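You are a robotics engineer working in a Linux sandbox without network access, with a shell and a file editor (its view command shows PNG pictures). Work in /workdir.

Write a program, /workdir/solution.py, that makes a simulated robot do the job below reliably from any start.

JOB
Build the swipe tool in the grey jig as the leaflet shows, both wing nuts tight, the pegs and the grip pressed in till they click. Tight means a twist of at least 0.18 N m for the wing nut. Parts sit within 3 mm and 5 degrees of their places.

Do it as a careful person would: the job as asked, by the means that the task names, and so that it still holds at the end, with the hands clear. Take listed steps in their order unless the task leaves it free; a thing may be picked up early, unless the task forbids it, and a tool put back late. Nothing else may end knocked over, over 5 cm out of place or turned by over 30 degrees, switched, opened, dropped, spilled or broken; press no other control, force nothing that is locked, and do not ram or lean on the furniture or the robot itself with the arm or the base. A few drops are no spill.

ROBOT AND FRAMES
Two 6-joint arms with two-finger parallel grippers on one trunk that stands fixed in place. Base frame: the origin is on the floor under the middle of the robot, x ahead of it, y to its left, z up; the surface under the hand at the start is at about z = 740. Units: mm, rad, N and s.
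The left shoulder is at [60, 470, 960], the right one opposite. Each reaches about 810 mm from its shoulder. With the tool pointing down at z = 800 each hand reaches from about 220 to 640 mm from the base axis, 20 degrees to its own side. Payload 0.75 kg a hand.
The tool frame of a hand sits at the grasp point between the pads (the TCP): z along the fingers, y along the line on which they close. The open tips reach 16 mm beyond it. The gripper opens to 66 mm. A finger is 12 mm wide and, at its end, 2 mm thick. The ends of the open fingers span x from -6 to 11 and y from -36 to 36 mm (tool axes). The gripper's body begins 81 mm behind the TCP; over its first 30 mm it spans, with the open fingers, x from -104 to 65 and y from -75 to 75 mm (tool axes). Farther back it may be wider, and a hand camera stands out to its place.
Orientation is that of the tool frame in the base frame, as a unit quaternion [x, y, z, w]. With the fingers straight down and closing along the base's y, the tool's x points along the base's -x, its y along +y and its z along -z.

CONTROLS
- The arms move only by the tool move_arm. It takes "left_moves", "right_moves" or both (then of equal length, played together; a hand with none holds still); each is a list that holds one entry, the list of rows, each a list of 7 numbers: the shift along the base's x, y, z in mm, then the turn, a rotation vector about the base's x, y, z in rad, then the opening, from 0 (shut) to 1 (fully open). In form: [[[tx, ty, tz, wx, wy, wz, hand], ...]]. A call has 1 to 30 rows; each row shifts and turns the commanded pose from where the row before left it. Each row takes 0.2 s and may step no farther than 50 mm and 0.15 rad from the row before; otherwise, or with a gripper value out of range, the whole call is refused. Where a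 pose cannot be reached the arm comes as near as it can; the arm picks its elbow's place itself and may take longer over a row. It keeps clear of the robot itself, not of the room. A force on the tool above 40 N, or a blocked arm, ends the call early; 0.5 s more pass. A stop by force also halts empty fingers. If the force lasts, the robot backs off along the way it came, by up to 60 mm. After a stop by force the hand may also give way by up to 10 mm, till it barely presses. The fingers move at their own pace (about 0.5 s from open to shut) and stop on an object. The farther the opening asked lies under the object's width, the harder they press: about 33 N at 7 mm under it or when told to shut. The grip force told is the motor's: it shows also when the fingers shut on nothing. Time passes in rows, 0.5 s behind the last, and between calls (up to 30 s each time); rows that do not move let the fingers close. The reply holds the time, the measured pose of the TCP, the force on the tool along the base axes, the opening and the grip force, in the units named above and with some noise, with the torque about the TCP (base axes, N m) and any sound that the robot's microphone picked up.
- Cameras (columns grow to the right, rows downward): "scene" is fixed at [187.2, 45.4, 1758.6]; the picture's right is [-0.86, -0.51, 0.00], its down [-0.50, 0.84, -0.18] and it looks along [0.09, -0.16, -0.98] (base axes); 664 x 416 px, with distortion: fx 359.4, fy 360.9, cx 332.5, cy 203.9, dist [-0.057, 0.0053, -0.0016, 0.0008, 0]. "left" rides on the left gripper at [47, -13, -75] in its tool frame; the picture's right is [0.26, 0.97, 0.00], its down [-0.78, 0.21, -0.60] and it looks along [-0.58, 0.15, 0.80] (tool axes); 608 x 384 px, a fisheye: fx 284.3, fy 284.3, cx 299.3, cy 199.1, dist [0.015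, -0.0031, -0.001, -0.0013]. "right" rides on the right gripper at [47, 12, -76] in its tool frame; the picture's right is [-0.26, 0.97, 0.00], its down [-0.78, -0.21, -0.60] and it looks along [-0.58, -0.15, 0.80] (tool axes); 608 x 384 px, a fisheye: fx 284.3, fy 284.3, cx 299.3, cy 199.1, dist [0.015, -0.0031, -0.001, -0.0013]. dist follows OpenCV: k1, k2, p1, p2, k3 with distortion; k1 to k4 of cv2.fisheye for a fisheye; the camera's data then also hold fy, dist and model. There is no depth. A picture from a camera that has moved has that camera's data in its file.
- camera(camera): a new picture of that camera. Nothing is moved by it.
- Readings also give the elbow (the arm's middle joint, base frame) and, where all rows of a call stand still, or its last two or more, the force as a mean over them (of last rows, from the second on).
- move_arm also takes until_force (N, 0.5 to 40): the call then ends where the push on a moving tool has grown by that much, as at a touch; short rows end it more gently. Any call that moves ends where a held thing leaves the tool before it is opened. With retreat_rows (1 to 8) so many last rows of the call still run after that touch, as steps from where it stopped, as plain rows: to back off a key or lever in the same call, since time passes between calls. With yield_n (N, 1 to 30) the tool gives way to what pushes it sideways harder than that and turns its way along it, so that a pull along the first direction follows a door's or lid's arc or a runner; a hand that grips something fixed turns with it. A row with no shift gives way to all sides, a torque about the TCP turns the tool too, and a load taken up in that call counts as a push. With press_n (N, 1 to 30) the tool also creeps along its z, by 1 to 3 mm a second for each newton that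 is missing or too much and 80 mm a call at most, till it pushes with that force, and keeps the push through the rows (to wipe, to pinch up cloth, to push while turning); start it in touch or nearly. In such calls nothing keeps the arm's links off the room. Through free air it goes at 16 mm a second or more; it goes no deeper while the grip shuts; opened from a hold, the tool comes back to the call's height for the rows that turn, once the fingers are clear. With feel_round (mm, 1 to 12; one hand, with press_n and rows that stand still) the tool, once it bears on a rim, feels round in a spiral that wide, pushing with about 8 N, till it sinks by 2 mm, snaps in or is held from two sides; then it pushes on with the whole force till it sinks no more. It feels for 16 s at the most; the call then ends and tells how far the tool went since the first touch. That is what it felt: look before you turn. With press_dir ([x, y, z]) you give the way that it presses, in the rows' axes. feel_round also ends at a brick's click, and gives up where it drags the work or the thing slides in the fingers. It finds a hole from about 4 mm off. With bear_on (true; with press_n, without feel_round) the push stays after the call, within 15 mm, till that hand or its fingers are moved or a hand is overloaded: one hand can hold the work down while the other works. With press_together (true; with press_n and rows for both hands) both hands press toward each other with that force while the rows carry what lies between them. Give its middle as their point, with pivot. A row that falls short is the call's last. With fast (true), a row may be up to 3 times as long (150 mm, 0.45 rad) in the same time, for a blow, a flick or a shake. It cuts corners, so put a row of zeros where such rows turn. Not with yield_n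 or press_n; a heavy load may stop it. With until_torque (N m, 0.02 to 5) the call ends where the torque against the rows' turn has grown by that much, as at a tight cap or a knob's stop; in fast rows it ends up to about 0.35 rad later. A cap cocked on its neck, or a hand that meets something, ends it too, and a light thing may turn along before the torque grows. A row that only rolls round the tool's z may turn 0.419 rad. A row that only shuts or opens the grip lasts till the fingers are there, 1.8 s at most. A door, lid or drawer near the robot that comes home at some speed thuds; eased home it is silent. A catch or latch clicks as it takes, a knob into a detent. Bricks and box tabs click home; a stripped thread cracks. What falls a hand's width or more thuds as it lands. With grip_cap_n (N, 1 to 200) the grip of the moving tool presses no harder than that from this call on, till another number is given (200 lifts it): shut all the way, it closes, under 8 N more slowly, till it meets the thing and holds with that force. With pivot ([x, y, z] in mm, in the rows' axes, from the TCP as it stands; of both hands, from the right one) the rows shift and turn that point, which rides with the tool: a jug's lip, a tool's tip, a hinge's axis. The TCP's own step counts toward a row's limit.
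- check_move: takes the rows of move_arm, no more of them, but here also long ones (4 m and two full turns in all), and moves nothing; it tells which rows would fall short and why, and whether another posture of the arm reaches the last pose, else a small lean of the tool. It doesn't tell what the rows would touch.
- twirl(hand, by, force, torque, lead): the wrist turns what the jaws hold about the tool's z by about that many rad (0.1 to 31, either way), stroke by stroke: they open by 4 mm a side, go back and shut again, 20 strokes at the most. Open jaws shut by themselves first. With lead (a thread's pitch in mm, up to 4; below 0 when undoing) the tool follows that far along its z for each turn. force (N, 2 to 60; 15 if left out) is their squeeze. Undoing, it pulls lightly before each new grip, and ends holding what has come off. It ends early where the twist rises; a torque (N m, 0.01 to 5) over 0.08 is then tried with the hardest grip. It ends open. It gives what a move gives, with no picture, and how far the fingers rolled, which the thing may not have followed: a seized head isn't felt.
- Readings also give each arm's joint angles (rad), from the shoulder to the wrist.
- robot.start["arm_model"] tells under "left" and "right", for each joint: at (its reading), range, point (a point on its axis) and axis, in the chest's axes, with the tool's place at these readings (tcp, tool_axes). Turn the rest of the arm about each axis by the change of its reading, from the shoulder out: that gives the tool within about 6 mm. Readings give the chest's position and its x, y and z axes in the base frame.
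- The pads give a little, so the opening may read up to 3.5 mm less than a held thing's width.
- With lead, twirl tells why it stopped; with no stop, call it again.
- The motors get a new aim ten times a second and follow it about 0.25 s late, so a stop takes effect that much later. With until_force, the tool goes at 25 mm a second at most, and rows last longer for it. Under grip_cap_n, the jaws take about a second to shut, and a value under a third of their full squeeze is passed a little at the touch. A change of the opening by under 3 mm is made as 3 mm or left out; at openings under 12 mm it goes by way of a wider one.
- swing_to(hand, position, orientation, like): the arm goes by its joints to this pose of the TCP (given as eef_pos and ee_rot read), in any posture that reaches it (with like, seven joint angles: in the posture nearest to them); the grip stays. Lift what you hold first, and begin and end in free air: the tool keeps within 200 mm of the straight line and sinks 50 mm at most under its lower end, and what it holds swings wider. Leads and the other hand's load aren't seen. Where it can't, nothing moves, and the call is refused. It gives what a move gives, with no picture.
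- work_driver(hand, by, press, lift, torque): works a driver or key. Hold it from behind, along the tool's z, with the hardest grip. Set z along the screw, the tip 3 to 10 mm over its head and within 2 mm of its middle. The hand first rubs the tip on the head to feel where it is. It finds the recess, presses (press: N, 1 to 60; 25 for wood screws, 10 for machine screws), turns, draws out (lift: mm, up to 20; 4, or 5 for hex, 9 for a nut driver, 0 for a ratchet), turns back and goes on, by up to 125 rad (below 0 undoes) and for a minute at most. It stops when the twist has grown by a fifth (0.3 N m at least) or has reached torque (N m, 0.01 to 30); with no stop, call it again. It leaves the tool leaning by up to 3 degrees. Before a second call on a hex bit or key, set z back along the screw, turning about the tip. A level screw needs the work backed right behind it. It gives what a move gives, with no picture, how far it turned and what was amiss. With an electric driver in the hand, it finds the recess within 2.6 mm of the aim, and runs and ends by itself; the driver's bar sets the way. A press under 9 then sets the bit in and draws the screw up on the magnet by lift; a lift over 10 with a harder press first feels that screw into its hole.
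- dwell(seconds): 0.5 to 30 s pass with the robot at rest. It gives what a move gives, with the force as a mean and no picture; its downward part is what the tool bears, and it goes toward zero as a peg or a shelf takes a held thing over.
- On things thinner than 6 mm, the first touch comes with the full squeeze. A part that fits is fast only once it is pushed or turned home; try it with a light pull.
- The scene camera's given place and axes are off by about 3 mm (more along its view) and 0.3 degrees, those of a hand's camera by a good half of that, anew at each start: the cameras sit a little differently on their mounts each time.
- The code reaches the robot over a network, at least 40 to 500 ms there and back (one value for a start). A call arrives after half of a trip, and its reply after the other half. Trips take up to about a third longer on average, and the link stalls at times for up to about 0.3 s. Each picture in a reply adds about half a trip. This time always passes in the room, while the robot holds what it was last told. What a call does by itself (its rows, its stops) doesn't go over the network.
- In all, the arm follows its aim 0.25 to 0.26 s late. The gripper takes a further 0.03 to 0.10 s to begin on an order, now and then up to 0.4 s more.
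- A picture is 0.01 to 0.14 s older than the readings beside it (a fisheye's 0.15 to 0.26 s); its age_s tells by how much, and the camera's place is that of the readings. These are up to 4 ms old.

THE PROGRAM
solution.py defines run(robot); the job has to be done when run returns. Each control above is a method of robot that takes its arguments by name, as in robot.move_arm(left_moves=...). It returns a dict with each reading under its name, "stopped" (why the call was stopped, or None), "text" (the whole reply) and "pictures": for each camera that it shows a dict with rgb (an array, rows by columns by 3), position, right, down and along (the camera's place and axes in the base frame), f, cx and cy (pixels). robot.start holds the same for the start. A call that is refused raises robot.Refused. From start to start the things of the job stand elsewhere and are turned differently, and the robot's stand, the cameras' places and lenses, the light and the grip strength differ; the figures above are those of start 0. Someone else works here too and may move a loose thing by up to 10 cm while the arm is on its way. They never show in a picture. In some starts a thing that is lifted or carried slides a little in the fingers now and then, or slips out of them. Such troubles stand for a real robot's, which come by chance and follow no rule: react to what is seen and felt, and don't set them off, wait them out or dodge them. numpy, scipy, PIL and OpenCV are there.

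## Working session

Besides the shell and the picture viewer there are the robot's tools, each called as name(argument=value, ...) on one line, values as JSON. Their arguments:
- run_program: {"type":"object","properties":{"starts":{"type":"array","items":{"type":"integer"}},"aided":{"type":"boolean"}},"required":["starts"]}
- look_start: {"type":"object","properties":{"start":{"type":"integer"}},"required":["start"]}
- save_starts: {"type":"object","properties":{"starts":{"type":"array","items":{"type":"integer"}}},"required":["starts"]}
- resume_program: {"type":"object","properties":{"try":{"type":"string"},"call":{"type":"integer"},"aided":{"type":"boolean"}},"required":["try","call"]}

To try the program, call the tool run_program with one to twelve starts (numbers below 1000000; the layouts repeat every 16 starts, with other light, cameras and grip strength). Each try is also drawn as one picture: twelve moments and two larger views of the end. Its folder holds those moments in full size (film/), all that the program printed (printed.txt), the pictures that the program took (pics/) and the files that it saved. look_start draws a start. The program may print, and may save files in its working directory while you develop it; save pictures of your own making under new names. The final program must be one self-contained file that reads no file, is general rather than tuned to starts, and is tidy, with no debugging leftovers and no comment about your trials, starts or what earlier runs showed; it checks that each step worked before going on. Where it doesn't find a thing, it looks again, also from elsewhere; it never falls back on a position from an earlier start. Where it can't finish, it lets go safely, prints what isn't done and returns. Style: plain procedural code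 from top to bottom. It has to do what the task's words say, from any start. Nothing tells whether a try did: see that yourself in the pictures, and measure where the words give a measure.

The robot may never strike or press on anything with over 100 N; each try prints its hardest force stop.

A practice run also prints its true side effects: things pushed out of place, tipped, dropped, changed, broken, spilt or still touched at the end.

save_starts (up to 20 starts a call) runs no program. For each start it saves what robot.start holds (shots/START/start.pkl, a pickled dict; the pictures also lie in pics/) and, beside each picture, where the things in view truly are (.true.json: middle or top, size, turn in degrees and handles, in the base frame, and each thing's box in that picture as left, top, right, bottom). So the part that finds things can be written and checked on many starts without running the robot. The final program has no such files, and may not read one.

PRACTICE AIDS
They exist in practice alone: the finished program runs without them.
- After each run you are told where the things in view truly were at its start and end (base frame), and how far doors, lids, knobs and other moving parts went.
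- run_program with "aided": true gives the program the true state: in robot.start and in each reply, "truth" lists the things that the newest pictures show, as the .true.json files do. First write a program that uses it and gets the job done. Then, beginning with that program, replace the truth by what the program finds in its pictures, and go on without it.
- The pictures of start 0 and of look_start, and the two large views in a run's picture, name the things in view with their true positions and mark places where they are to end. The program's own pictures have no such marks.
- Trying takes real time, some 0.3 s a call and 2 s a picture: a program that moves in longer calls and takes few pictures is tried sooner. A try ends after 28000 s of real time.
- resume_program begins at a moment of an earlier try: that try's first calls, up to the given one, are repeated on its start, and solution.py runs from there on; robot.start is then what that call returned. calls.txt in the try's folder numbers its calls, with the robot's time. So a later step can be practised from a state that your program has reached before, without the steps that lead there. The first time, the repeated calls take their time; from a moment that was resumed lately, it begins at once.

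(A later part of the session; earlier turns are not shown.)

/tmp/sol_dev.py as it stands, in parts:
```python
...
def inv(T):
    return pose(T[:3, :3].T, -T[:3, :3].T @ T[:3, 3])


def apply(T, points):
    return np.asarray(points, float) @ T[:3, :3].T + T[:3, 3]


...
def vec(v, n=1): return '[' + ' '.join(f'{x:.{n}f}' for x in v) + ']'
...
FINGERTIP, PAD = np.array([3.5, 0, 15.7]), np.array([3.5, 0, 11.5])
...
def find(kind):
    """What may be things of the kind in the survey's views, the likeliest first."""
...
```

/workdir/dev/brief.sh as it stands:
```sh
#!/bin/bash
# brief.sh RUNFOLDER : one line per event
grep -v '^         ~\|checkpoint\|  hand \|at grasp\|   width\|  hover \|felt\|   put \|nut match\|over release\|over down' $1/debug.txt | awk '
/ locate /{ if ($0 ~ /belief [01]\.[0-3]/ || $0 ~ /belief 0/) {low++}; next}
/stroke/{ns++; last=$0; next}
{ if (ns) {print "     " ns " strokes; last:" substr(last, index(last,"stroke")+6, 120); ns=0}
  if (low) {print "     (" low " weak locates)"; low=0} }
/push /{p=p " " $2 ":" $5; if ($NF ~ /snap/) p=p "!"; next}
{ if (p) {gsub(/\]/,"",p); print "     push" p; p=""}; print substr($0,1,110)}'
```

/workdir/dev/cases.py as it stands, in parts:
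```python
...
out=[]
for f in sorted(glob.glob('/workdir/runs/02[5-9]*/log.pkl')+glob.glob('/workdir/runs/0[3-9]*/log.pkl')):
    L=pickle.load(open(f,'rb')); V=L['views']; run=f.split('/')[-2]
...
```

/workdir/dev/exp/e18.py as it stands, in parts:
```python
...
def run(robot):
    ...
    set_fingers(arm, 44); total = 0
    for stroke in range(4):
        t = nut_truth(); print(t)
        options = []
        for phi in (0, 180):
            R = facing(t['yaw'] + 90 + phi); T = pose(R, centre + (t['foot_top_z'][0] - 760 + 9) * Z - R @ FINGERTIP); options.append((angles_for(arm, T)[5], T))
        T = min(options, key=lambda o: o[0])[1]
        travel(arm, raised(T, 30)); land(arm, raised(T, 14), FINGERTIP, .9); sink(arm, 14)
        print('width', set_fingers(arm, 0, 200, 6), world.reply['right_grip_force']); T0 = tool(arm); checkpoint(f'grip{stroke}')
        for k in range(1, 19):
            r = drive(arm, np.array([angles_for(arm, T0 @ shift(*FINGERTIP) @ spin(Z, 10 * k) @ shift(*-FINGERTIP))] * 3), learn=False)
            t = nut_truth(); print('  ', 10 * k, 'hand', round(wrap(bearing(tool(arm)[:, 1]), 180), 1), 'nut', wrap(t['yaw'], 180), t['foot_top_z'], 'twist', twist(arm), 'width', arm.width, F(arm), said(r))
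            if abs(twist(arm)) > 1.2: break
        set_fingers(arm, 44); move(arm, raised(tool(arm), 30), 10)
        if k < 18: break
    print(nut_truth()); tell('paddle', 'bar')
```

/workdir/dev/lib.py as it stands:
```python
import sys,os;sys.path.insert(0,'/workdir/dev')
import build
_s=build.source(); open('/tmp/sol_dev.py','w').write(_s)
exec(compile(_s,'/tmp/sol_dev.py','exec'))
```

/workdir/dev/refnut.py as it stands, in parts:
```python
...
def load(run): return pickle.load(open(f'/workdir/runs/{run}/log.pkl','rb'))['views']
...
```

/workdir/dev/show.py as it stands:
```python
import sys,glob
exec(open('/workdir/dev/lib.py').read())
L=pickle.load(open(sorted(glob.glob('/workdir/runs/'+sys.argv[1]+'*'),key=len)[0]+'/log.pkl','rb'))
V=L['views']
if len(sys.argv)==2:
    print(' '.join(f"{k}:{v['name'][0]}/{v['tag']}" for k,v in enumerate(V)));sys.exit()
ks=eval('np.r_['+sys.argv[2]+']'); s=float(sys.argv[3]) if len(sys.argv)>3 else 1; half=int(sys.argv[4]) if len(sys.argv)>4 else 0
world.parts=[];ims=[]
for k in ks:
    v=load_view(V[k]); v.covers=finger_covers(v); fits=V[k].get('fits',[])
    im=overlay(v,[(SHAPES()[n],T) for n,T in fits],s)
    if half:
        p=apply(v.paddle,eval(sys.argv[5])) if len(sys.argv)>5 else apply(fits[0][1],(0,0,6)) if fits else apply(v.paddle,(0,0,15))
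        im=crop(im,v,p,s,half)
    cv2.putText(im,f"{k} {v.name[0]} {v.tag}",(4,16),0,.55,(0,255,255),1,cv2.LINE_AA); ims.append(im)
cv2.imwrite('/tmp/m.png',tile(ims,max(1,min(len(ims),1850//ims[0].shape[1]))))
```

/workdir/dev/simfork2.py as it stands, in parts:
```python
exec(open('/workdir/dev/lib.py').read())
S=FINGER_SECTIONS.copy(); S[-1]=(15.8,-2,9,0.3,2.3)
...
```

```bash
cd /workdir/runs; for r in 045_start122 045_start117; do echo "#### $r"; /workdir/dev/brief.sh $r | grep -v ' == .*loose' | cut -c1-100; done;  echo '### 115'; /workdir/dev/brief.sh 045_start115 | head -32 | grep -v ' == .*loose' | cut -c1-100
```

```text
#### 045_start122
     (7 weak locates)
#184 v84 plan r cost 2.8  lean 25>25 at [0 0 14] final
#216 v89 plan l cost 2.7  lean 45>45 at [16 1 2] final
#237 v93   over (0, 0) err 0.2 [0.7 -0.4 27.7] tilt 0.1 yaw -0.1 F [3 -2 2] true[-0 -1 0] tilt 0
#276 v96   over (0, 0) err 0.4 [0.2 -0.5 27.3] tilt 0.2 yaw 0.1 F [-9 5 3] true[-1 -1 -0] tilt 0
#300 v99   over (0.8, 0) err 0.2 [0.3 -1.0 27.1] tilt 0.1 yaw -0.1 F [-13 7 4] true[-1 -0 1] tilt 0
#319 v103 == sheet [16 1 1] engaged h 5.3 
#325 v106 plan l cost 1.5  lean 35>35 at [0 -0 2] final
#366 v110   over (0, 0) err 0.3 [0.9 -0.5 28.1] tilt 0.0 yaw 0.1 F [-13 8 2] true[-1 0 -1] tilt 1
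     (1 weak locates)
#410 v126 == rubber strip [-0 -0 3] engaged h 2.0 
#416 v129 plan l cost 1.5  lean 35>35 at [-0 1 2] final
#451 v133   over (0, 0) err 0.3 [0.7 -0.5 26.6] tilt 0.1 yaw -0.3 F [-12 9 2] true[-1 0 0] tilt 1
#471 v137 == clamp bar [-1 0 8] engaged h 4.8 
#478 v140 plan r cost 8.3 loose lean 20>52 at [-3 -0 10] stage [-100 -62 2]
#506 v144 plan r cost 0.8  lean 30>30 at [0 0 13] final
#522 v148   over (0, 0) err 0.2 [0.3 0.3 26.0] tilt 0.4 yaw 59.8 F [-13 -11 2] true[-0 0 1] tilt 1
#540 v152 == first wing nut [0 -36 26] engaged h 16.7 
     15 strokes; last: r lean 28 q2 0.69 idle 40 span 200/220 down 3 worst [1.3 0.7 2.8] tq -12 -7 -
#891 v170 == first wing nut [-0 -36 20] engaged h 10.8 fast
#953 v200 plan r cost 27.6 loose lean 0>0 at [0 -7 7] stage [-100 -62 1]
     (1 weak locates)
#987 v207 plan r cost 9.5 loose lean 30>54 at [-2 0 9] stage [-100 62 2]
#1017 v211 plan l cost 0.6  lean 26>25 at [0 0 13] final
#1043 v215   over (0, 0) err 0.3 [0.7 -0.5 26.9] tilt 0.4 yaw -19.9 F [-10 8 2] true[-1 0 0] tilt 1
#1059 v219 == second wing nut [0 36 26] engaged h 16.6 
     12 strokes; last: l lean 20 q2 0.72 idle 43 span 200/225 down 3 worst [0.9 1.7 1.9] tq -0 9 2 -
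   restart in drive [-0.4 -0.4 1.2 0.9 0.0 -2.9]
#1359 v234 == second wing nut [0 36 20] engaged h 10.6 fast
#1368 v237 plan r cost 9.9 loose lean 10>10 at [-2 -0 11] stage [-100 -62 -2]
#1400 v241 plan r cost 6.9  lean 5>5 at [0 0 14] stage [-70 -62 -2]
#1429 v246 plan r cost 2.5  lean 30>60 at [0 0 14] final
#1456 v250   over (0, 0) err 0.5 [0.9 0.2 9.4] tilt 0.2 yaw 70.0 F [-4 -3 4] true[-1 0 1] tilt 1
     push 4:5.7 8:4.8 12:3.7 16:-0.3! 20:-0.5! 24:-1.1!
#1480 v253 == first peg [0 -82 11] engaged h 0.0 fast
#1486 v256 plan r cost 6.9  lean 1>0 at [0 0 14] stage [-100 -62 -2]
#1523 v264 plan l cost 2.7  lean 30>60 at [0 0 14] final
#1555 v268   over (0, 0) err 0.2 [0.8 -0.3 10.0] tilt 0.2 yaw -70.1 F [0 -1 4] true[-1 0 -0] tilt 1
     push 4:5.8 8:4.5 12:0.1! 16:-0.2! 20:-0.2! 24:-0.4!
#1576 v271 == second peg [-0 82 11] engaged h 0.1 fast
#1583 v274 plan r cost 1.6  lean 30>30 at [1 0 9] final
#1611 v278   over (0, 0) err 0.3 [0.5 1.1 11.8] tilt 0.3 yaw -0.3 F [-10 -16 3] true[-0 -0 0] tilt 1
     push 4:2.3 8:1.0 12:0.9 16:0.8 20:0.1! 24:0.0! 28:-0.2!
#1636 v281 == grip [-90 -0 7] engaged h 0.2 fast
#1644 v284 == first peg [-0 -82 11] engaged h 0.1 fast
#1651 v287 == second peg [0 82 11] engaged h 0.1 fast
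#### 045_start117
     (1 weak locates)
#149 v69 plan r cost 2.7  lean 19>20 at [0 0 14] final
#180 v74 plan l cost 4.6  lean 35>35 at [16 1 2] stage [-90 0 1]
#211 v79 plan r cost 0.8  lean 5>5 at [16 0 0] final
#244 v83   over (0, 0) err 0.3 [0.6 0.4 26.1] tilt 0.0 yaw -0.1 F [5 4 2] true[-1 -0 -0] tilt 0
#263 v85   over (0, 0) err 0.2 [0.6 0.6 27.0] tilt 0.2 yaw 0.1 F [-4 -2 3] true[-1 -0 0] tilt 0
#280 v89 == sheet [16 -0 1] engaged h 5.6 
#287 v92 plan l cost 14.0  lean 40>40 at [0 -16 7] stage [-90 0 2]
#317 v97 plan r cost 3.5  lean 20>20 at [0 0 1] final
Trying again: the fingers have not got the rubber strip properly.
#335 v101 plan r cost 4.3  lean 45>45 at [0 1 2] final
Trying again: the fingers have not got the rubber strip properly.
#353 v105 plan r cost 4.6  lean 45>45 at [-0 1 2] final
Trying again: the fingers have not got the rubber strip properly.
#376 v109 plan r cost 5.4  lean 20>20 at [-0 -0 1] final
Trying again: the fingers have not got the rubber strip properly.
#395 v113 plan r cost 6.6  lean 20>20 at [-0 2 6] final
Trying again: stopped in row 7 (right hand): the held thing left the tool.
     (1 weak locates)
#440 v130 plan r cost 5.8  lean 52>50 at [-0 39 2] final
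Trying again: stopped in row 4 (right hand): the held thing left the tool.
     (1 weak locates)
#485 v146 plan r cost 4.3  lean 27>25 at [-0 -38 1] final
Trying again: stopped in row 4 (right hand): the held thing left the tool.
     (1 weak locates)
#530 v162 plan r cost 3.9  lean 28>25 at [-0 38 1] final
#566 v166   over (0, 0) err 0.4 [0.8 0.1 26.3] tilt 0.2 yaw -0.1 F [-6 -3 3] true[-1 -0 -1] tilt 2
#585 v170 == rubber strip [-1 -1 4] engaged h 2.6 
#600 v176 plan r cost 8.5  lean 45>45 at [0 -16 7] final
#625 v180   over (0, 0) err 0.4 [1.0 0.5 26.7] tilt 0.3 yaw -0.0 F [-8 -3 3] true[-0 1 0] tilt 1
#643 v184 == clamp bar [-1 -1 9] engaged h 6.1 
#649 v187 plan r cost 26.3 loose lean 0>0 at [-1 6 9] stage [-70 -62 -2]
#679 v191 plan r cost 9.3 loose lean 0>58 at [2 1 9] stage [-99 62 2]
     (1 weak locates)
#713 v198 plan r cost 0.4  lean 15>15 at [0 0 13] final
#733 v202   over (0, 0) err 0.4 [0.2 0.0 26.3] tilt 0.0 yaw 40.0 F [-6 -4 3] true[-0 0 -0] tilt 0
#751 v206 == first wing nut [-0 -36 26] engaged h 16.8 
     13 strokes; last: r lean 0 q2 0.95 idle 39 span 69/109 down 2 worst [1.4 2.2 1.8] tq 3 1 -4 -3 
#1077 v222 == first wing nut [0 -36 20] engaged h 10.8 fast
#1083 v225 plan r cost 15.7 loose lean 0>0 at [-2 -6 9] stage [-70 -62 -2]
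#1111 v229 plan r cost 9.8 loose lean 0>58 at [2 -1 9] stage [-100 62 2]
Trying again: stopped in row 2 (right hand): the held thing left the tool.
     (1 weak locates)
#1155 v245 plan r cost 0.5  lean 15>15 at [0 0 13] final
#1180 v249   over (0, 0) err 0.4 [0.2 0.6 26.8] tilt 0.1 yaw 70.0 F [-12 -10 2] true[0 -0 0] tilt 1
#1198 v253 == second wing nut [-0 36 26] engaged h 17.0 
     12 strokes; last: r lean 4 q2 0.67 idle 39 span 200/225 down 2 worst [0.9 0.8 1.8] tq -2 2 2 3 
#1505 v268 == second wing nut [0 36 20] engaged h 10.5 fast
#1511 v271 plan r cost 7.3  lean 2>0 at [0 0 14] stage [-70 -62 -2]
#1539 v276 plan r cost 2.7  lean 30>60 at [0 0 14] final
Trying again: the peg has slid in the fingers.
#1576 v283 plan r cost 0.3  lean 15>15 at [0 0 14] final
#1598 v287   over (0, 0) err 0.1 [0.8 0.4 10.0] tilt 0.3 yaw 79.9 F [-8 -3 3] true[0 -0 -0] tilt 1
     push 4:5.1 8:3.8 12:-0.3! 16:-0.4! 20:-0.6! 24:-0.8! 28:-1.9!
#1624 v290 == first peg [0 -82 11] engaged h -0.3 fast
#1631 v293 plan l cost 3.8  lean 31>60 at [0 0 14] final
Trying again: the peg has slid in the fingers.
#1672 v300 plan r cost 0.6  lean 25>25 at [0 0 14] final
#1695 v304   over (0, 0) err 0.2 [0.7 0.5 10.6] tilt 0.0 yaw 70.1 F [-5 -5 3] true[-0 -1 0] tilt 1
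     push 4:5.0 8:4.2 12:3.3 16:-0.1! 20:-0.4! 24:-0.6! 28:-1.1!
#1720 v307 == second peg [-0 82 11] engaged h 0.1 fast
#1726 v310 plan r cost 1.1  lean 10>10 at [-0 0 8] final
#1750 v314   over (0, 0) err 0.4 [0.6 1.0 10.1] tilt 0.1 yaw -0.1 F [-2 -3 2] true[-1 -0 1] tilt 0
     push 4:5.0 8:2.4 12:1.1 16:0.8 20:-0.4! 24:-0.4! 28:-0.4!
#1771 v317 == grip [-90 -0 7] engaged h 0.3 fast
#1777 v320 == first peg [-0 -82 11] engaged h 0.2 fast
#1783 v323 == second peg [-0 82 11] engaged h -0.2 fast
### 115
#144 v67 plan l cost 1.5  lean 35>35 at [16 1 2] final
#176 v71   over (0, 0) err 0.4 [0.3 -0.0 26.8] tilt 0.2 yaw -0.1 F [-17 14 2] true[-1 0 0] tilt 0
#197 v75 == sheet [15 1 1] engaged h 5.3 
#204 v78 plan l cost 1.2  lean 30>30 at [0 -0 2] final
#232 v82   over (0, 0) err 0.4 [0.8 -0.2 26.4] tilt 0.1 yaw -0.2 F [-17 14 3] true[-1 -0 0] tilt 0
#251 v86 == rubber strip [0 1 3] engaged h 2.0 
#259 v89 plan l cost 1.1  lean 30>30 at [-0 -1 2] final
#285 v93   over (0, 0) err 0.3 [0.4 -0.1 26.9] tilt 0.1 yaw 0.1 F [-13 12 2] true[-0 0 1] tilt 1
#305 v97 == clamp bar [-1 1 8] engaged h 5.1 
#311 v100 plan r cost 7.9 loose lean 10>45 at [-2 0 9] stage [-70 -62 2]
#341 v104 plan r cost 0.5  lean 21>20 at [0 0 13] final
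#368 v108   over (0, 0) err 0.4 [0.2 0.6 27.0] tilt 0.3 yaw 39.9 F [-10 -10 1] true[-1 0 -0] tilt 0
#387 v112 == first wing nut [0 -36 26] engaged h 16.9 
     14 strokes; last: r lean 8 q2 0.67 idle 41 span 55/111 down 5 worst [0.8 0.5 0.8] tq 2 4 -1 23 
#723 v129 == first wing nut [-0 -36 20] engaged h 10.7 fast
#729 v132 plan r cost 8.3 loose lean 0>56 at [-2 0 9] stage [-100 62 2]
#756 v136 plan l cost 0.6  lean 23>25 at [0 0 13] final
#786 v140   over (0, 0) err 0.4 [0.5 -1.0 28.1] tilt 0.2 yaw -49.9 F [-7 8 1] true[-0 0 -0] tilt 1
#806 v144 == second wing nut [-0 36 26] engaged h 16.9 
     13 strokes; last: l lean 16 q2 0.68 idle 39 span 53/109 down 2 worst [0.8 0.7 1.7] tq 6 2 13 25
#1130 v160 == second wing nut [0 36 20] engaged h 10.6 fast
#1139 v163 plan r cost 7.7  lean 10>10 at [0 0 14] stage [-70 -62 -2]
#1170 v168 plan r cost 3.0  lean 30>60 at [0 0 14] final
```

```bash
cd /workdir/runs; awk '/#287 v92 == rubber/,/#585 v170 ==/' 045_start117/debug.txt | grep -v checkpoint | cut -c1-150 | grep -v ' == '; awk '/#247 v93 == rubber/,/#362/' 045_start114/debug.txt | grep -v checkpoint | cut -c1-150 | grep -v ' == '; awk '/#456 v134 plan/,/#511/' 045_start114/debug.txt | grep -v checkpoint | cut -c1-150 | grep -v ' == '
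```

```text
#287 v92 plan l cost 14.0  lean 40>40 at [0 -16 7] stage [-90 0 2]
#292 v93   hover share 0.90 match 0.36  [-0.3 0.5 0.7 -0.3 -0.1 -0.0] true[0 -0 -1] tilt 0
   at grasp [-0.54  0.12 -2.07  0.04 -0.05  0.15]
   width 19.2 of 20.0
#298 v94   hand 0.92 0.36 4.0  [0.5 -0.3 0.6 0.3 -0.2 -0.3] cal true[-1 0 -0] tilt 0
     felt [-89.8 0.1 2.6][-89.7 -0.6 2.5][-89.6 -0.7 2.6][-89.4 -0.9 2.6][-89.4 -0.9 2.6]
   put [ 0.26 -1.25  2.57 -0.28 -0.81  0.06]
#317 v97 locate rubber strip r [-89 -1 4] n 3 belief 2.77 (0.33 7.0 0.91) moved [-0 0 -2] tilt 0 true[-1 0 -1] tilt 0
#317 v97 plan r cost 3.5  lean 20>20 at [0 0 1] final
#321 v98   hover share 0.80 match 0.33  [-0.2 0.2 0.2 0.0 0.1 -0.0] true[-0 -0 -1] tilt 0
   at grasp [-0.77  0.65 -1.4  -0.38 -0.1   0.83]
   width 31.1 of 20.0
Trying again: the fingers have not got the rubber strip properly.
#335 v101 locate rubber strip r [-90 -0 2] n 3 belief 2.79 (0.33 7.1 0.91) moved [0 -0 -0] tilt 0 true[-1 0 -1] tilt 0
#335 v101 plan r cost 4.3  lean 45>45 at [0 1 2] final
#339 v102   hover share 0.85 match 0.35  [-0.2 0.0 0.5 0.1 0.4 0.0] true[-0 0 -1] tilt 0
   at grasp [ 1.13  0.38  0.45 -0.19  0.02  0.32]
   width 30.0 of 20.0
Trying again: the fingers have not got the rubber strip properly.
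#353 v105 locate rubber strip r [-90 -1 2] n 3 belief 2.76 (0.33 7.0 0.91) moved [1 0 -1] tilt 0 true[0 1 -1] tilt 0
#353 v105 plan r cost 4.6  lean 45>45 at [-0 1 2] final
#359 v106   hover share 0.73 match 0.36  [-0.4 0.4 0.1 -0.1 0.1 -0.2] true[0 1 -1] tilt 0
   at grasp [ 0.14  0.77 -0.26 -0.04  0.21  0.05]
   width 30.5 of 20.0
Trying again: the fingers have not got the rubber strip properly.
#376 v109 locate rubber strip r [-90 -1 2] n 3 belief 2.81 (0.34 7.0 0.91) moved [1 -0 -0] tilt 0 true[-0 1 -1] tilt 0
#376 v109 plan r cost 5.4  lean 20>20 at [-0 -0 1] final
#380 v110   hover share 0.77 match 0.33  [0.2 0.0 0.3 -0.2 -0.2 -0.1] true[-0 1 -1] tilt 0
   at grasp [ 0.09  1.11  1.22 -0.46 -0.21  1.56]
   width 30.0 of 20.0
Trying again: the fingers have not got the rubber strip properly.
#395 v113 locate rubber strip r [-89 -1 2] n 3 belief 2.81 (0.34 7.1 0.90) moved [-0 -0 -0] tilt 0 true[-0 1 -1] tilt 0
#395 v113 plan r cost 6.6  lean 20>20 at [-0 2 6] final
#399 v114   hover share 0.75 match 0.33  [0.5 -0.1 0.2 0.1 -0.0 0.0] true[-1 1 -1] tilt 0
   at grasp [-0.2  -0.38 -0.31  0.07 -0.1  -0.08]
   width 18.9 of 20.0
#404 v115   hand 0.90 0.32 3.3  [-0.4 0.1 0.3 -0.0 0.1 0.1] cal true[-1 0 0] tilt 0
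Trying again: stopped in row 7 (right hand): the held thing left the tool.
#416 v118 locate rubber strip r [-47 6 66] n 3 belief 0.07 (0.07 1.6 0.14) moved [-7 -1 -7] tilt 3 true[-7 -0 -58] tilt 4
#440 v130 locate rubber strip r [-61 6 2] n 3 belief 3.05 (0.37 7.9 0.93) moved [0 0 -0] tilt 4 true[-0 -0 0] tilt 4
#440 v130 plan r cost 5.8  lean 52>50 at [-0 39 2] final
#445 v131   hover share 0.95 match 0.33  [-0.4 0.5 0.1 0.2 -0.3 -0.1] true[0 -1 -0] tilt 4
   at grasp [-0.41  1.38 -0.93 -0.   -0.34  0.3 ]
   width 19.4 of 20.0
Trying again: stopped in row 4 (right hand): the held thing left the tool.
#461 v134 locate rubber strip r [-61 7 34] n 3 belief 0.13 (0.09 1.8 0.19) moved [-16 10 4] tilt 32 true[17 -9 -37] tilt 4
#485 v146 locate rubber strip r [-60 8 2] n 3 belief 2.94 (0.35 7.4 0.93) moved [0 -0 0] tilt 4 true[-1 0 -0] tilt 4
#485 v146 plan r cost 4.3  lean 27>25 at [-0 -38 1] final
#490 v147   hover share 0.87 match 0.37  [0.2 -0.1 0.5 0.1 0.4 -0.1] true[-1 1 -0] tilt 4
   at grasp [-0.68  1.31  0.62  0.17 -0.23  0.26]
   width 19.7 of 20.0
Trying again: stopped in row 4 (right hand): the held thing left the tool.
#506 v150 locate rubber strip r [-58 11 36] n 3 belief 0.09 (0.07 1.5 0.16) moved [2 -1 9] tilt 26 true[-6 1 -43] tilt 5
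#530 v162 locate rubber strip r [-61 10 2] n 3 belief 2.88 (0.35 7.2 0.90) moved [0 -0 -0] tilt 5 true[-1 1 0] tilt 5
#530 v162 plan r cost 3.9  lean 28>25 at [-0 38 1] final
#534 v163   hover share 0.87 match 0.37  [0.2 -0.2 0.5 0.2 0.6 0.0] true[-1 1 -0] tilt 5
   at grasp [-0.39  0.79 -0.03 -0.24 -0.35  0.32]
   width 19.7 of 20.0
#539 v164   hand 0.90 0.36 3.2  [-0.1 0.2 -0.1 0.1 0.3 -0.1] cal true[-1 0 -1] tilt 5
#543 v165   hand 0.59 0.36 3.2 SLID [-1.6 -0.3 1.6 1.2 0.4 0.0] cal true[-0 0 2] tilt 1
#546 v166   hand 0.76 0.28 2.5  [1.1 0.6 -2.1 -0.4 1.8 0.4] cal true[-1 1 -1] tilt 1
#566 v166   over (0, 0) err 0.4 [0.8 0.1 26.3] tilt 0.2 yaw -0.1 F [-6 -3 3] true[-1 -0 -1] tilt 2
     felt [0.8 0.1 26.3][0.7 0.1 26.1][0.0 -0.5 23.6][0.0 -0.4 23.5][-0.4 -0.3 22.3][-0.6 -0.8 20.3]
#574 v167   hand 0.80 0.29 2.3  [1.0 0.6 -2.0 -0.2 1.9 0.3] cal true[-1 0 -1] tilt 2
#574 v167   over down err 0.0 [-0.7 -1.2 18.2] tilt 1.1 yaw -0.2 F [-9 -5 4] true[-1 0 -1] tilt 2
#575 v167   over release err 0.0 [-0.8 -1.0 9.9] tilt 1.2 yaw 0.1 F [-3 -2 4] true[-1 0 -1] tilt 2
#585 v170 locate rubber strip r [-1 -1 11] n 3 belief 2.72 (0.33 5.9 0.93) moved [-0 0 -7] tilt 3 true[-1 -0 -1] tilt 0
#247 v93 plan l cost 8.2  lean 35>35 at [-0 26 2] stage [-90 0 2]
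#251 v94   hover share 0.90 match 0.38  [-0.1 -0.3 0.2 -0.2 0.2 -0.1] true[-1 1 -0] tilt 0
   at grasp [-0.34 -1.17 -0.65  0.11 -0.08 -0.31]
   width 19.5 of 20.0
#256 v95   hand 0.86 0.31 3.3  [-0.8 0.2 -0.0 0.1 -0.5 0.1] cal true[-1 1 0] tilt 0
     felt [-88.9 -0.8 1.6][-88.7 -1.0 1.4][-88.7 -1.0 1.2][-89.1 -1.2 -0.3][-89.1 -1.0 -0.3][-89.1 -1.0 -0.3][-89.1 -1.2 -0.4][-89.1 -1.1 -0.6]
   put [ 0.65 -1.03 -0.6  -0.22  0.14  0.12]
#278 v98 locate rubber strip r [-89 -1 1] n 3 belief 3.14 (0.39 8.1 0.94) moved [0 -0 1] tilt 1 true[-0 0 -0] tilt 0
#278 v98 plan r cost 3.0  lean 35>35 at [0 -26 2] final
#282 v99   hover share 0.96 match 0.41  [0.0 0.1 0.5 -0.5 -0.3 0.2] true[-0 -0 -1] tilt 0
   at grasp [ 0.51 -0.36 -0.79  0.18  0.21  0.12]
   width 19.5 of 20.0
Trying again: stopped in row 4 (right hand): the held thing left the tool.
#298 v102 locate rubber strip r [-86 0 39] n 3 belief 0.12 (0.08 1.7 0.18) moved [5 -25 9] tilt 12 true[-7 22 -47] tilt 0
#325 v114 locate rubber strip r [-86 -3 1] n 3 belief 3.07 (0.38 8.0 0.93) moved [-0 0 0] tilt 0 true[-1 0 -1] tilt 0
#325 v114 plan r cost 2.9  lean 35>35 at [0 26 2] final
#329 v115   hover share 0.94 match 0.42  [0.1 -0.0 0.3 -0.3 -0.2 0.2] true[-1 0 -1] tilt 0
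   at grasp [-0.19 -0.51  0.29  0.08  0.29  0.22]
   width 19.5 of 20.0
#337 v116   hand 0.79 0.32 3.2  [0.6 0.5 0.3 -0.5 0.5 0.7] cal true[-1 0 -0] tilt 1
#339 v117   hand 0.76 0.29 2.9  [0.7 0.5 0.4 -0.6 0.4 0.6] cal true[-1 1 -1] tilt 0
#342 v118   hand 0.65 0.18 1.9  [0.4 0.6 -0.5 -0.6 0.5 0.6] cal true[-1 1 -2] tilt 0
#362 v118   over (0, 0) err 0.6 [0.2 0.7 26.6] tilt 0.1 yaw -0.1 F [-10 -4 2] true[-1 2 -1] tilt 0
#456 v134 plan r cost 4.9  lean 40>40 at [0 3 7] final
#460 v135   hover share 0.89 match 0.35  [0.3 0.0 -0.6 0.3 -0.4 -0.0] true[-0 -0 1] tilt 0
   at grasp [-0.67  0.18 -2.11  0.25 -0.35  0.08]
   width 28.5 of 22.0
Trying again: the fingers have not got the clamp bar properly.
#475 v138 locate clamp bar r [-87 -2 2] n 3 belief 3.07 (0.37 8.3 0.95) moved [-0 0 1] tilt 1 true[0 0 0] tilt 0
#475 v138 plan r cost 5.0  lean 40>40 at [-0 3 7] final
#481 v139   hover share 0.94 match 0.35  [-0.0 -0.0 -0.0 -0.4 0.1 -0.1] true[0 0 0] tilt 0
   at grasp [ 0.36  0.98  0.28  0.02 -0.04  0.01]
   width 20.7 of 22.0
#487 v140   hand 0.92 0.30 3.5  [-0.1 0.1 -0.1 0.3 -0.2 0.4] cal true[-0 -0 0] tilt 0
#490 v141   hand 0.88 0.30 3.5  [-0.2 -0.2 0.5 0.6 -0.5 -0.1] cal true[-1 -1 1] tilt 1
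#493 v142   hand 0.91 0.32 3.7  [-0.2 -0.2 0.3 -0.1 -0.3 0.4] cal true[-1 -1 1] tilt 2
#511 v142   over (0, 0) err 0.6 [0.1 0.5 27.0] tilt 0.2 yaw 0.0 F [-19 -10 3] true[-1 -0 1] tilt 1
```

```bash
cd /workdir/dev; python3 show.py 045_start117 "95,96,97,98,102,106,110,114,131,147,163,164" 1
```

```text
(no output)
```

View /tmp/m.png

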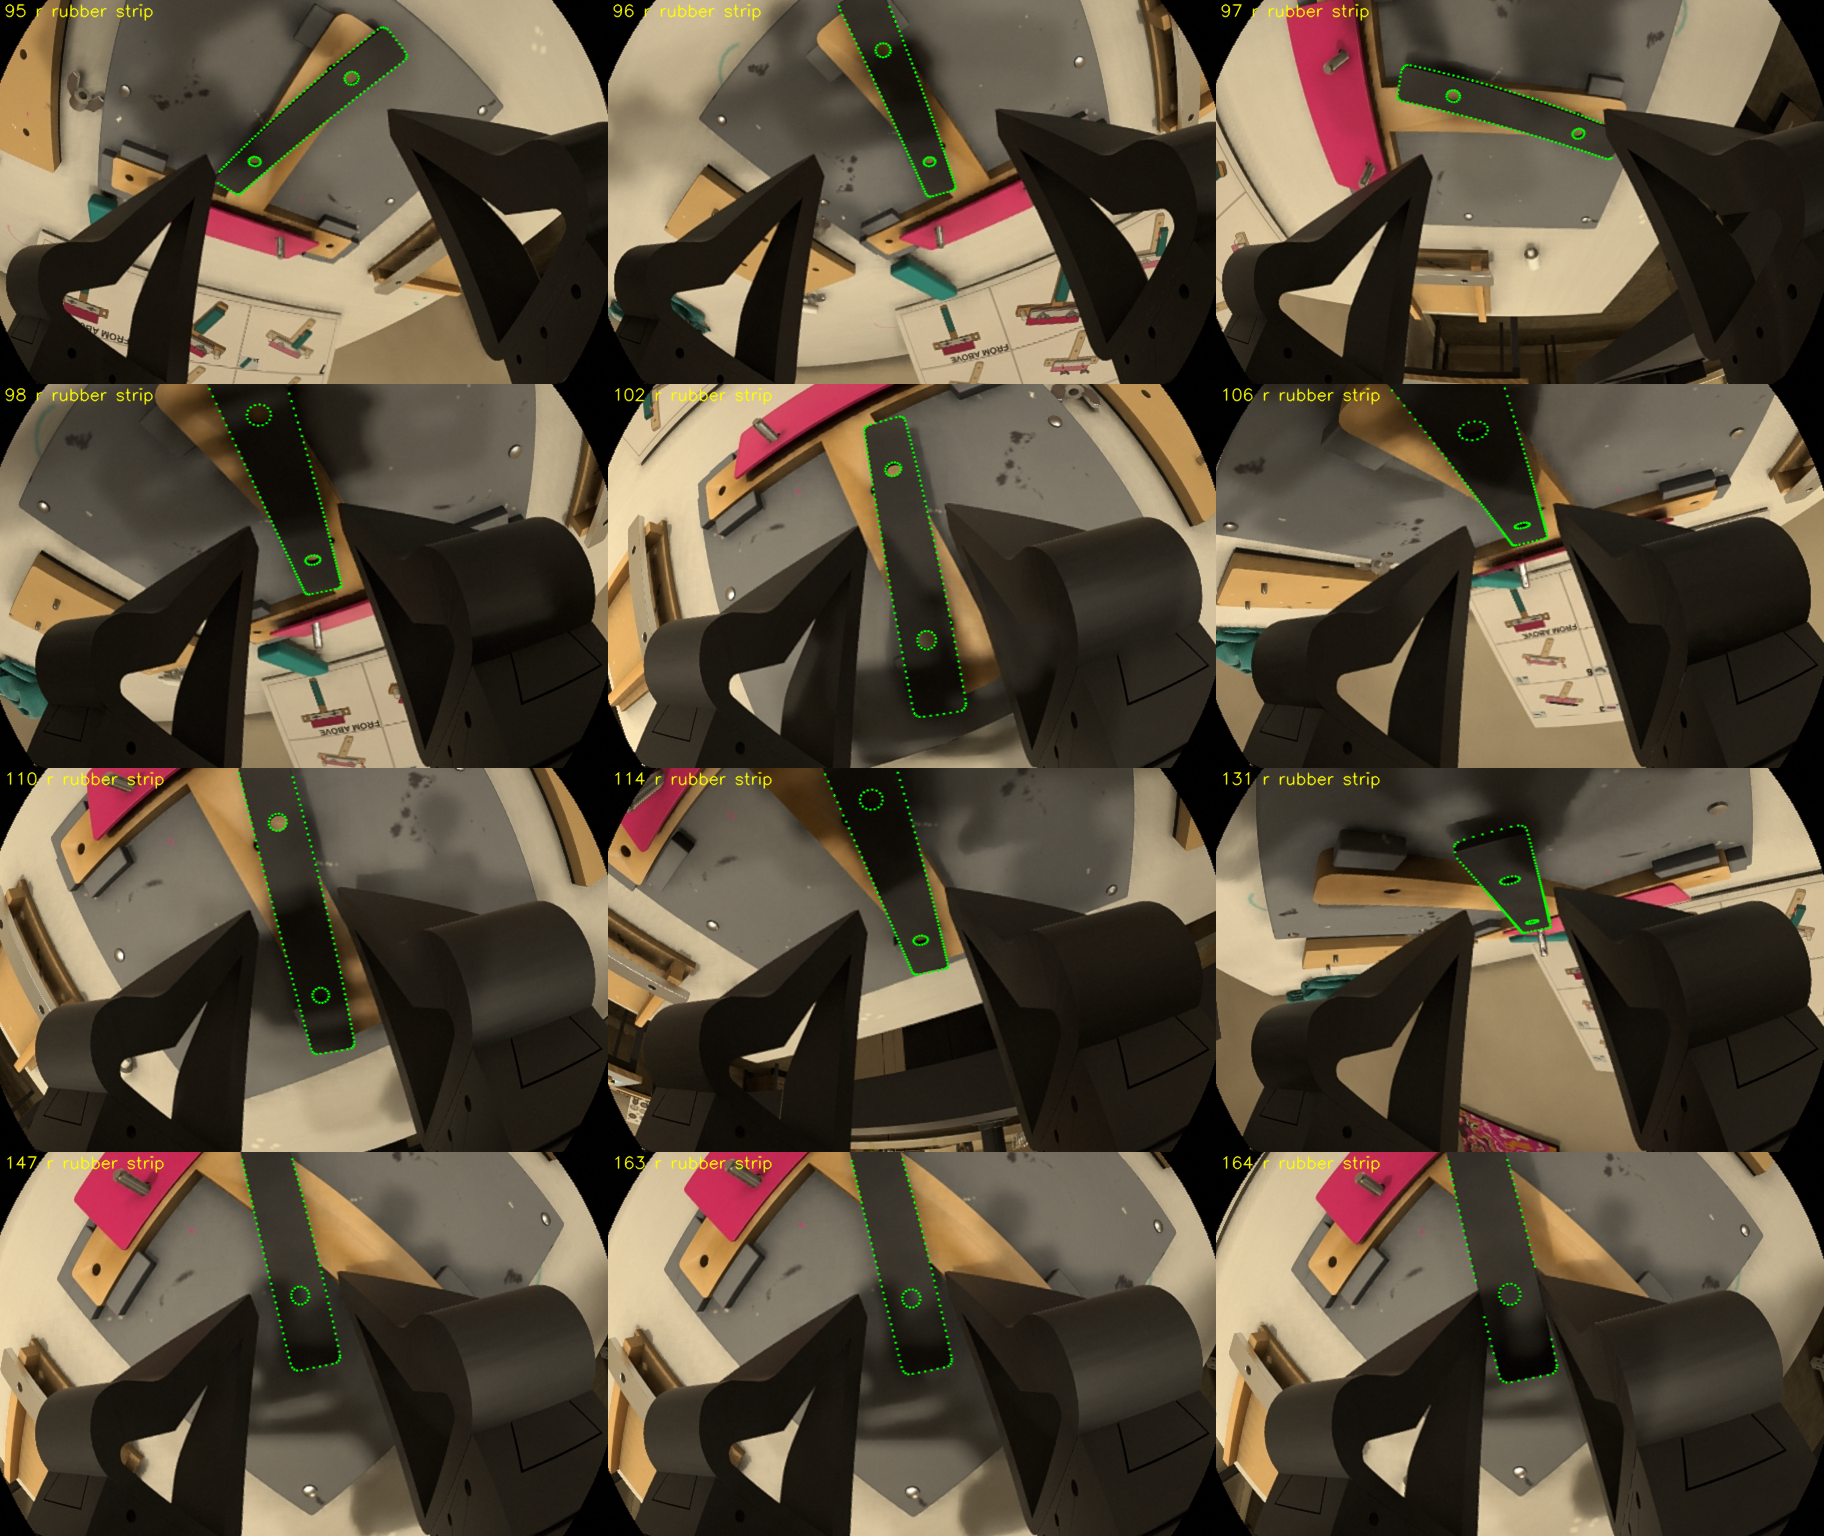

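```bash
cd /workdir/runs; for f in 0[2-4]*/debug.txt; do awk -v f=$f '/ plan /{p=$0} / == /{s=$4 $5} /left the tool/{print f, s, substr(p, index(p,"plan")+5, 55), "| row", $6}' $f; done | cut -c1-150; cd ../dev; cat > /tmp/t5.py <<'E'
import sys,glob
exec(open('/workdir/dev/lib.py').read())
L=pickle.load(open(sorted(glob.glob('/workdir/runs/'+sys.argv[1]+'*'),key=len)[0]+'/log.pkl','rb'))
tr=L['trace']
for k,t in enumerate(tr):
    if 'left the tool' in (t['reply']['stopped'] or ''):
        for u in tr[k-3:k+2]:
            r=u['reply'];n=u['arm']
            print(n[0],len(u['rows']),vec(apply(inv(L['jig'])@u['tool'],PAD)),r[n+'_width'],r[n+'_grip_force'],r['time_s'],r['text'][r['text'].find('sound'):][:80] if 'sound' in r['text'] else '', (r['stopped'] or '')[:16])
        print()
E
python3 /tmp/t5.py 045_start117;  python3 /tmp/t5.py 045_start114
```

```text
027_start0/debug.txt firstwing r cost 3.4  lean 30>60 at [0 0 13] final | row was
027_start0/debug.txt secondwing r cost 6.2  lean 6>25 at [0 0 13] stage [-70 -62 -2] | row was
029_start41/debug.txt firstwing r cost 2.5  lean 31>60 at [0 0 13] final | row 3
029_start41/debug.txt firstwing r cost 1.2  lean 38>35 at [0 0 13] final | row 4
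032_start41/debug.txt firstwing r cost 0.5  lean 21>20 at [0 0 13] final | row 3
032_start41/debug.txt firstwing r cost 0.5  lean 21>20 at [0 0 13] final | row 3
032_start41/debug.txt firstwing r cost 0.5  lean 21>20 at [0 0 13] final | row 3
032_start41/debug.txt firstwing r cost 0.5  lean 21>20 at [0 0 13] final | row 3
032_start41/debug.txt firstwing r cost 0.5  lean 21>20 at [0 0 13] final | row 3
033_start41/debug.txt firstwing r cost 0.5  lean 21>20 at [0 0 13] final | row 3
034_start48/debug.txt grip[-103 r cost 0.9  lean 2>0 at [0 0 7] final | row 4
035_start66/debug.txt firstwing r cost 0.6  lean 25>25 at [0 0 13] final | row 4
035_start66/debug.txt firstwing r cost 0.6  lean 25>25 at [0 0 13] final | row 4
035_start66/debug.txt firstwing r cost 0.6  lean 25>25 at [0 0 13] final | row 4
035_start66/debug.txt firstwing r cost 0.7  lean 28>25 at [0 0 13] final | row 5
035_start66/debug.txt firstwing r cost 25.8 loose lean 0>0 at [-3 -0 8] stage [-100 -62 | row 2
035_start66/debug.txt firstwing r cost 17.6 loose lean 0>58 at [2 0 5] stage [-70 -62 2 | row 1
036_start74/debug.txt sheet[-97 l cost 2.9  lean 40>40 at [16 13 2] final | row 1
036_start91/debug.txt firstwing r cost 0.7  lean 30>30 at [0 0 13] final | row 5
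042_start106/debug.txt sheet[-96 l cost 2.8  lean 45>45 at [16 1 2] final | row 7
042_start97/debug.txt firstwing l cost 9.3 loose lean 0>57 at [2 0 9] stage [-69 62 2] | row 13
042_start98/debug.txt secondpeg r cost 1.2  lean 33>40 at [0 0 14] final | row 7
045_start114/debug.txt rubberstrip r cost 3.0  lean 35>35 at [0 -26 2] final | row 4
045_start117/debug.txt rubberstrip r cost 6.6  lean 20>20 at [-0 2 6] final | row 7
045_start117/debug.txt rubberstrip r cost 5.8  lean 52>50 at [-0 39 2] final | row 4
045_start117/debug.txt rubberstrip r cost 4.3  lean 27>25 at [-0 -38 1] final | row 4
045_start117/debug.txt secondwing r cost 9.8 loose lean 0>58 at [2 -1 9] stage [-100 62 2 | row 2
r 4 [-87.3 -1.7 6.1] 30.5 0.0 964.8  
r 7 [-87.4 -1.5 6.4] 18.9 14.9 967.5  
r 4 [-86.6 -2.8 39.5] 18.9 15.0 969.1  
r 16 [-46.1 5.2 70.8] 0.0 15.4 972.3  stopped in row 7
l 4 [-169.0 573.7 208.5] 30.2 0.0 973.9  

r 8 [-91.2 31.0 16.4] 31.1 0.1 1057.8  
r 4 [-92.2 31.0 0.2] 30.8 0.1 1059.3  
r 7 [-91.8 31.5 -0.9] 19.4 15.0 1061.9  
r 4 [-93.2 30.4 31.6] 0.0 9.6 1064.0  stopped in row 4
l 4 [-169.0 573.7 208.3] 30.2 0.1 1065.6  

r 8 [-89.7 30.1 18.0] 31.1 0.0 1146.0  
r 4 [-91.2 30.8 1.8] 30.8 0.1 1147.5  
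r 7 [-91.9 29.4 -0.3] 19.7 16.2 1150.2  
r 4 [-90.3 32.9 33.8] 0.0 10.0 1152.3  stopped in row 4
l 4 [-169.0 573.7 208.3] 30.2 0.0 1153.8  

r 5 [-0.1 -36.0 24.7] 20.8 1.4 2204.4  
r 5 [-0.0 -36.0 24.7] 21.1 0.3 2206.2  
r 5 [-0.1 -36.4 25.2] 21.3 1.8 2207.9  
r 4 [1.6 -39.1 26.0] 18.1 0.1 2209.7  stopped in row 4
r 3 [2.1 -39.3 25.8] 28.9 0.1 2211.2  

r 8 [-70.7 -56.8 10.0] 38.9 0.2 2347.5  
r 8 [-69.4 -57.9 12.2] 38.9 0.1 2349.9  
r 4 [-69.3 -57.3 -4.3] 38.6 0.1 2351.4  
r 7 [-67.0 -57.1 -4.3] 2.7 2.7 2353.1  stopped in row 2
l 4 [-169.3 572.9 210.1] 65.9 0.0 2354.7  

r 8 [-81.7 -26.4 18.6] 30.8 0.1 734.1  
r 4 [-81.9 -26.6 1.8] 30.8 0.0 735.7  
r 7 [-79.3 -26.3 1.2] 19.5 12.2 738.5  
r 4 [-78.9 -26.2 38.1] 0.0 0.0 740.8  stopped in row 4
l 4 [-267.6 525.5 203.5] 30.4 0.1 742.3  

r 5 [0.4 37.5 22.3] 21.4 2.5 2667.7  
r 5 [0.1 38.6 22.8] 21.4 2.9 2669.5  
r 5 [0.3 39.5 25.0] 21.4 3.0 2671.3  
r 3 [0.0 39.2 26.2] 21.1 1.3 2673.1  stopped in row 3
r 3 [0.5 40.1 26.2] 28.9 0.0 2674.7  

r 5 [-1.4 35.5 22.9] 21.1 1.0 2752.8  
r 5 [-0.5 36.1 22.7] 21.1 0.6 2754.6  
r 5 [0.1 37.0 23.2] 21.4 2.8 2756.4  
r 5 [-1.5 38.0 23.8] 21.1 1.0 2758.7  stopped in row 5
r 3 [-1.0 38.5 23.9] 28.9 0.1 2760.3  

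r 5 [0.2 35.9 23.4] 21.1 0.0 2785.5  
r 5 [1.1 35.9 23.1] 21.1 0.5 2787.3  
r 5 [1.0 36.7 23.8] 21.8 3.7 2789.1  
r 3 [0.0 38.8 25.9] 17.9 0.1 2790.7  stopped in row 3
r 3 [1.0 39.3 26.6] 29.2 0.1 2792.3  
```

```bash
cd /workdir/runs; grep -B6 -A4 'slid in the fingers' 045_start117/debug.txt | grep -v checkpoint | cut -c1-150; grep -h SLID 04*/debug.txt | cut -c1-150; awk '/#366 v110/,/#410 v126 ==/' 045_start122/debug.txt | grep -v checkpoint | cut -c1-150;  awk '/#891 v170 ==/,/#1017/' 045_start122/debug.txt | grep -v checkpoint | cut -c1-150
```

```text
#1543 v277   hover share 0.93 match 0.37  [0.1 0.0 -0.4 0.0 0.3 0.2] true[-1 -0 0] tilt 90
   at grasp [-0.58 -0.43  0.16 -0.2  -0.16 -0.44]
   width 12.4 of 14
#1548 v278   hand 0.98 0.42 3.1  [-0.0 0.0 -0.2 -0.0 0.4 0.1] cal true[-1 1 0] tilt 90
#1550 v279   hand 0.89 0.27 2.0  [1.3 -0.0 0.5 0.0 -0.4 -0.0] cal true[-0 1 -0] tilt 0
#1552 v280   hand 0.67 0.27 2.0 SLID [1.1 -0.6 6.7 0.5 2.8 0.3] cal true[-0 -5 2] tilt 1
Trying again: the peg has slid in the fingers.
     felt [-99.5 62.9 -1.4][-99.4 62.9 -2.2][-97.9 62.5 -3.2][-98.0 62.4 -3.4][-98.0 62.5 -3.3][-98.1 62.4 -3.4][-98.1 62.5 -3.3]
   put [ 2.02  1.14 -2.03  0.05  0.09 -0.54]
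#1576 v283 locate peg r [-98 63 8] n 3 belief 2.41 (0.36 4.6 0.95) moved [0 -6 2] tilt 0 true[-1 -0 1] tilt 0
--
#1635 v294   hover share 0.61 match 0.16  [-0.3 0.1 0.0 0.3 0.1 0.1] true[-1 1 0] tilt 90
   at grasp [-1.63  0.36  0.2  -0.1   0.01 -0.27]
   width 12.4 of 14
#1643 v295   hand 0.28 0.03 0.2  [0.6 0.1 -0.1 -0.1 0.7 0.2]  true[-0 -1 -1] tilt 90
#1646 v296   hand 0.80 0.26 1.9 SLID [0.8 0.3 3.5 -1.9 -0.7 -0.5] cal true[-2 2 0] tilt 1
#1649 v297   hand 0.78 0.22 1.6  [0.3 -0.1 -0.6 -0.1 1.2 0.2] cal true[-1 2 1] tilt 1
Trying again: the peg has slid in the fingers.
     felt [-69.6 61.9 0.2][-69.5 62.0 -0.7][-69.5 61.7 -0.8][-69.5 61.6 -0.7][-69.4 60.5 -0.6]
   put [ 1.01 -1.66  0.71 -0.04 -0.42 -0.39]
#1672 v300 locate peg r [-69 60 10] n 3 belief 2.37 (0.35 4.5 0.91) moved [-2 1 -1] tilt 0 true[-0 -0 1] tilt 0
#1345 v223   hand 0.72 0.25 2.2 SLID [5.1 0.7 -3.3 -0.3 11.6 0.7]  true[-1 1 -3] tilt 91
#1447 v239   hand 0.52 0.19 0.9 SLID [4.4 -0.4 -2.6 -0.1 12.4 -1.6] cal true[2 -0 3] tilt 0
#197 v81   hand 0.87 0.35 3.8 SLID [0.2 0.2 3.8 1.0 0.1 0.5] cal true[0 0 -0] tilt 0
#466 v140   hand 0.75 0.22 2.3 SLID [0.5 1.7 -0.6 -7.3 -0.2 2.4] cal true[0 -0 -0] tilt 8
#1241 v205   hand 0.57 0.24 1.2 SLID [2.7 0.8 -1.1 -0.1 13.9 3.0] cal true[0 -1 2] tilt 0
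#1317 v221   hand 0.57 0.14 0.7 SLID [4.0 -0.2 -3.4 0.2 12.5 0.5] cal true[0 -2 2] tilt 0
#229 v79   hand 0.90 0.36 3.2 SLID [6.7 0.7 -5.7 0.7 10.5 2.7] cal true[-1 0 -0] tilt 8
#249 v82   hand 0.98 0.36 3.3 SLID [2.1 -0.4 -4.5 1.8 4.3 0.4] cal true[-1 1 1] tilt 5
#1720 v280   hand 0.47 0.15 1.1 SLID [1.6 -1.0 4.6 0.5 -27.0 -0.3]  true[-2 -1 6] tilt 20
#2066 v397   hand 0.59 0.21 1.5 SLID [-1.2 -1.0 9.6 0.8 -21.9 -2.1]  true[-5 -1 8] tilt 3
#2157 v417   hand 0.79 0.22 1.5 SLID [-3.7 -0.0 -0.8 1.2 -13.5 1.6]  true[2 1 -1] tilt 9
#2225 v427   hand 0.33 0.11 1.0 SLID [4.3 0.3 -4.5 -0.3 30.8 2.3]  true[0 0 13] tilt 23
#2429 v485   hand 0.52 0.19 1.7 SLID [9.0 -1.1 -5.4 -1.8 31.2 -0.8] cal true[6 -1 4] tilt 0
#543 v165   hand 0.59 0.36 3.2 SLID [-1.6 -0.3 1.6 1.2 0.4 0.0] cal true[-0 0 2] tilt 1
#1552 v280   hand 0.67 0.27 2.0 SLID [1.1 -0.6 6.7 0.5 2.8 0.3] cal true[-0 -5 2] tilt 1
#1646 v296   hand 0.80 0.26 1.9 SLID [0.8 0.3 3.5 -1.9 -0.7 -0.5] cal true[-2 2 0] tilt 1
#197 v86   hand 0.62 0.25 2.2 SLID [3.9 0.5 -1.6 -2.0 7.3 -0.2]  true[-2 1 -2] tilt 91
#366 v110   over (0, 0) err 0.3 [0.9 -0.5 28.1] tilt 0.0 yaw 0.1 F [-13 8 2] true[-1 0 -1] tilt 1
     felt [0.9 -0.4 28.0][1.0 -0.4 27.7][0.9 -0.2 26.1][1.1 -0.6 25.5][-0.4 0.4 20.5]
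#373 v111   hand 0.76 0.34 3.4  [0.7 -0.1 0.1 0.0 1.3 -0.0] cal true[-1 0 -0] tilt 1
#373 v111   over down err 0.0 [-0.5 0.4 18.7] tilt 0.8 yaw 0.1 F [-20 12 3] true[-1 0 -0] tilt 1
#374 v111   over release err 0.0 [0.7 0.1 15.1] tilt 0.6 yaw 0.0 F [4 -2 3] true[-1 -0 -1] tilt 1
#383 v114 locate rubber strip l [1 0 17] n 3 belief 0.49 (0.11 2.3 0.37) moved [-10 -7 14] tilt 4 true[9 7 -28] tilt 0
#410 v126 locate rubber strip l [-0 -0 3] n 3 belief 2.63 (0.37 5.0 0.96) moved [-0 0 0] tilt 0 true[-1 -0 -0] tilt 0
#410 v126 == rubber strip [-0 -0 3] engaged h 2.0 
#891 v170 == first wing nut [-0 -36 20] engaged h 10.8 fast
#953 v200 locate wing nut r [-122 -144 -11] n 3 belief 2.19 (0.26 5.0 0.83) moved [0 -0 -1] tilt 79 true[-0 0 -0] tilt 79
#953 v200 == second wing nut [-122 -145 -12] loose  
#953 v200 plan r cost 27.6 loose lean 0>0 at [0 -7 7] stage [-100 -62 1]
#957 v201   hover share 0.82 match 0.23  [0.2 -0.1 -0.1 0.1 0.6 0.0] true[-0 0 -0] tilt 79
   at grasp [-0.3  -0.86 -0.08 -0.4   0.17 -0.11]
   width 10.4 of 25.1
     felt [-96.2 -55.8 -1.7][-96.2 -55.8 -1.7][-96.1 -55.8 -1.7][-96.1 -55.8 -1.7][-96.0 -55.7 -1.8]
   put [ 0.11 -0.96 -0.54 -0.16  0.07 -0.04]
#980 v204 locate wing nut r [-100 -63 0] n 3 belief 1.17 (0.21 4.2 0.57) moved [-7 -7 -3] tilt 112 true[0 1 -0] tilt 118
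#987 v207 locate wing nut r [-100 -63 0] n 6 belief 1.94 (0.27 7.3 0.74) moved [-6 -6 -3] tilt 118 true[-0 0 0] tilt 118
#987 v207 == second wing nut [-107 -70 -3] loose  
#987 v207 plan r cost 9.5 loose lean 30>54 at [-2 0 9] stage [-100 62 2]
#992 v208   hover share 0.81 match 0.20  [0.1 0.1 -0.0 0.1 -0.1 -0.4] true[-0 0 0] tilt 118
   at grasp [ 0.07 -1.17  0.06 -0.02 -0.03 -0.26]
   width 30.8 of 32.0
     felt [-99.7 55.6 -4.3][-99.2 55.9 -4.3][-99.1 56.1 -4.4][-99.0 56.5 -4.5][-98.8 57.0 -4.5]
   put [ 1.57  0.49  0.69  0.23 -0.12 -0.42]
#1017 v211 locate wing nut l [-99 62 3] n 3 belief 2.03 (0.24 4.8 0.82) moved [-0 -7 -3] tilt 2 true[-0 -0 0] tilt 0
```

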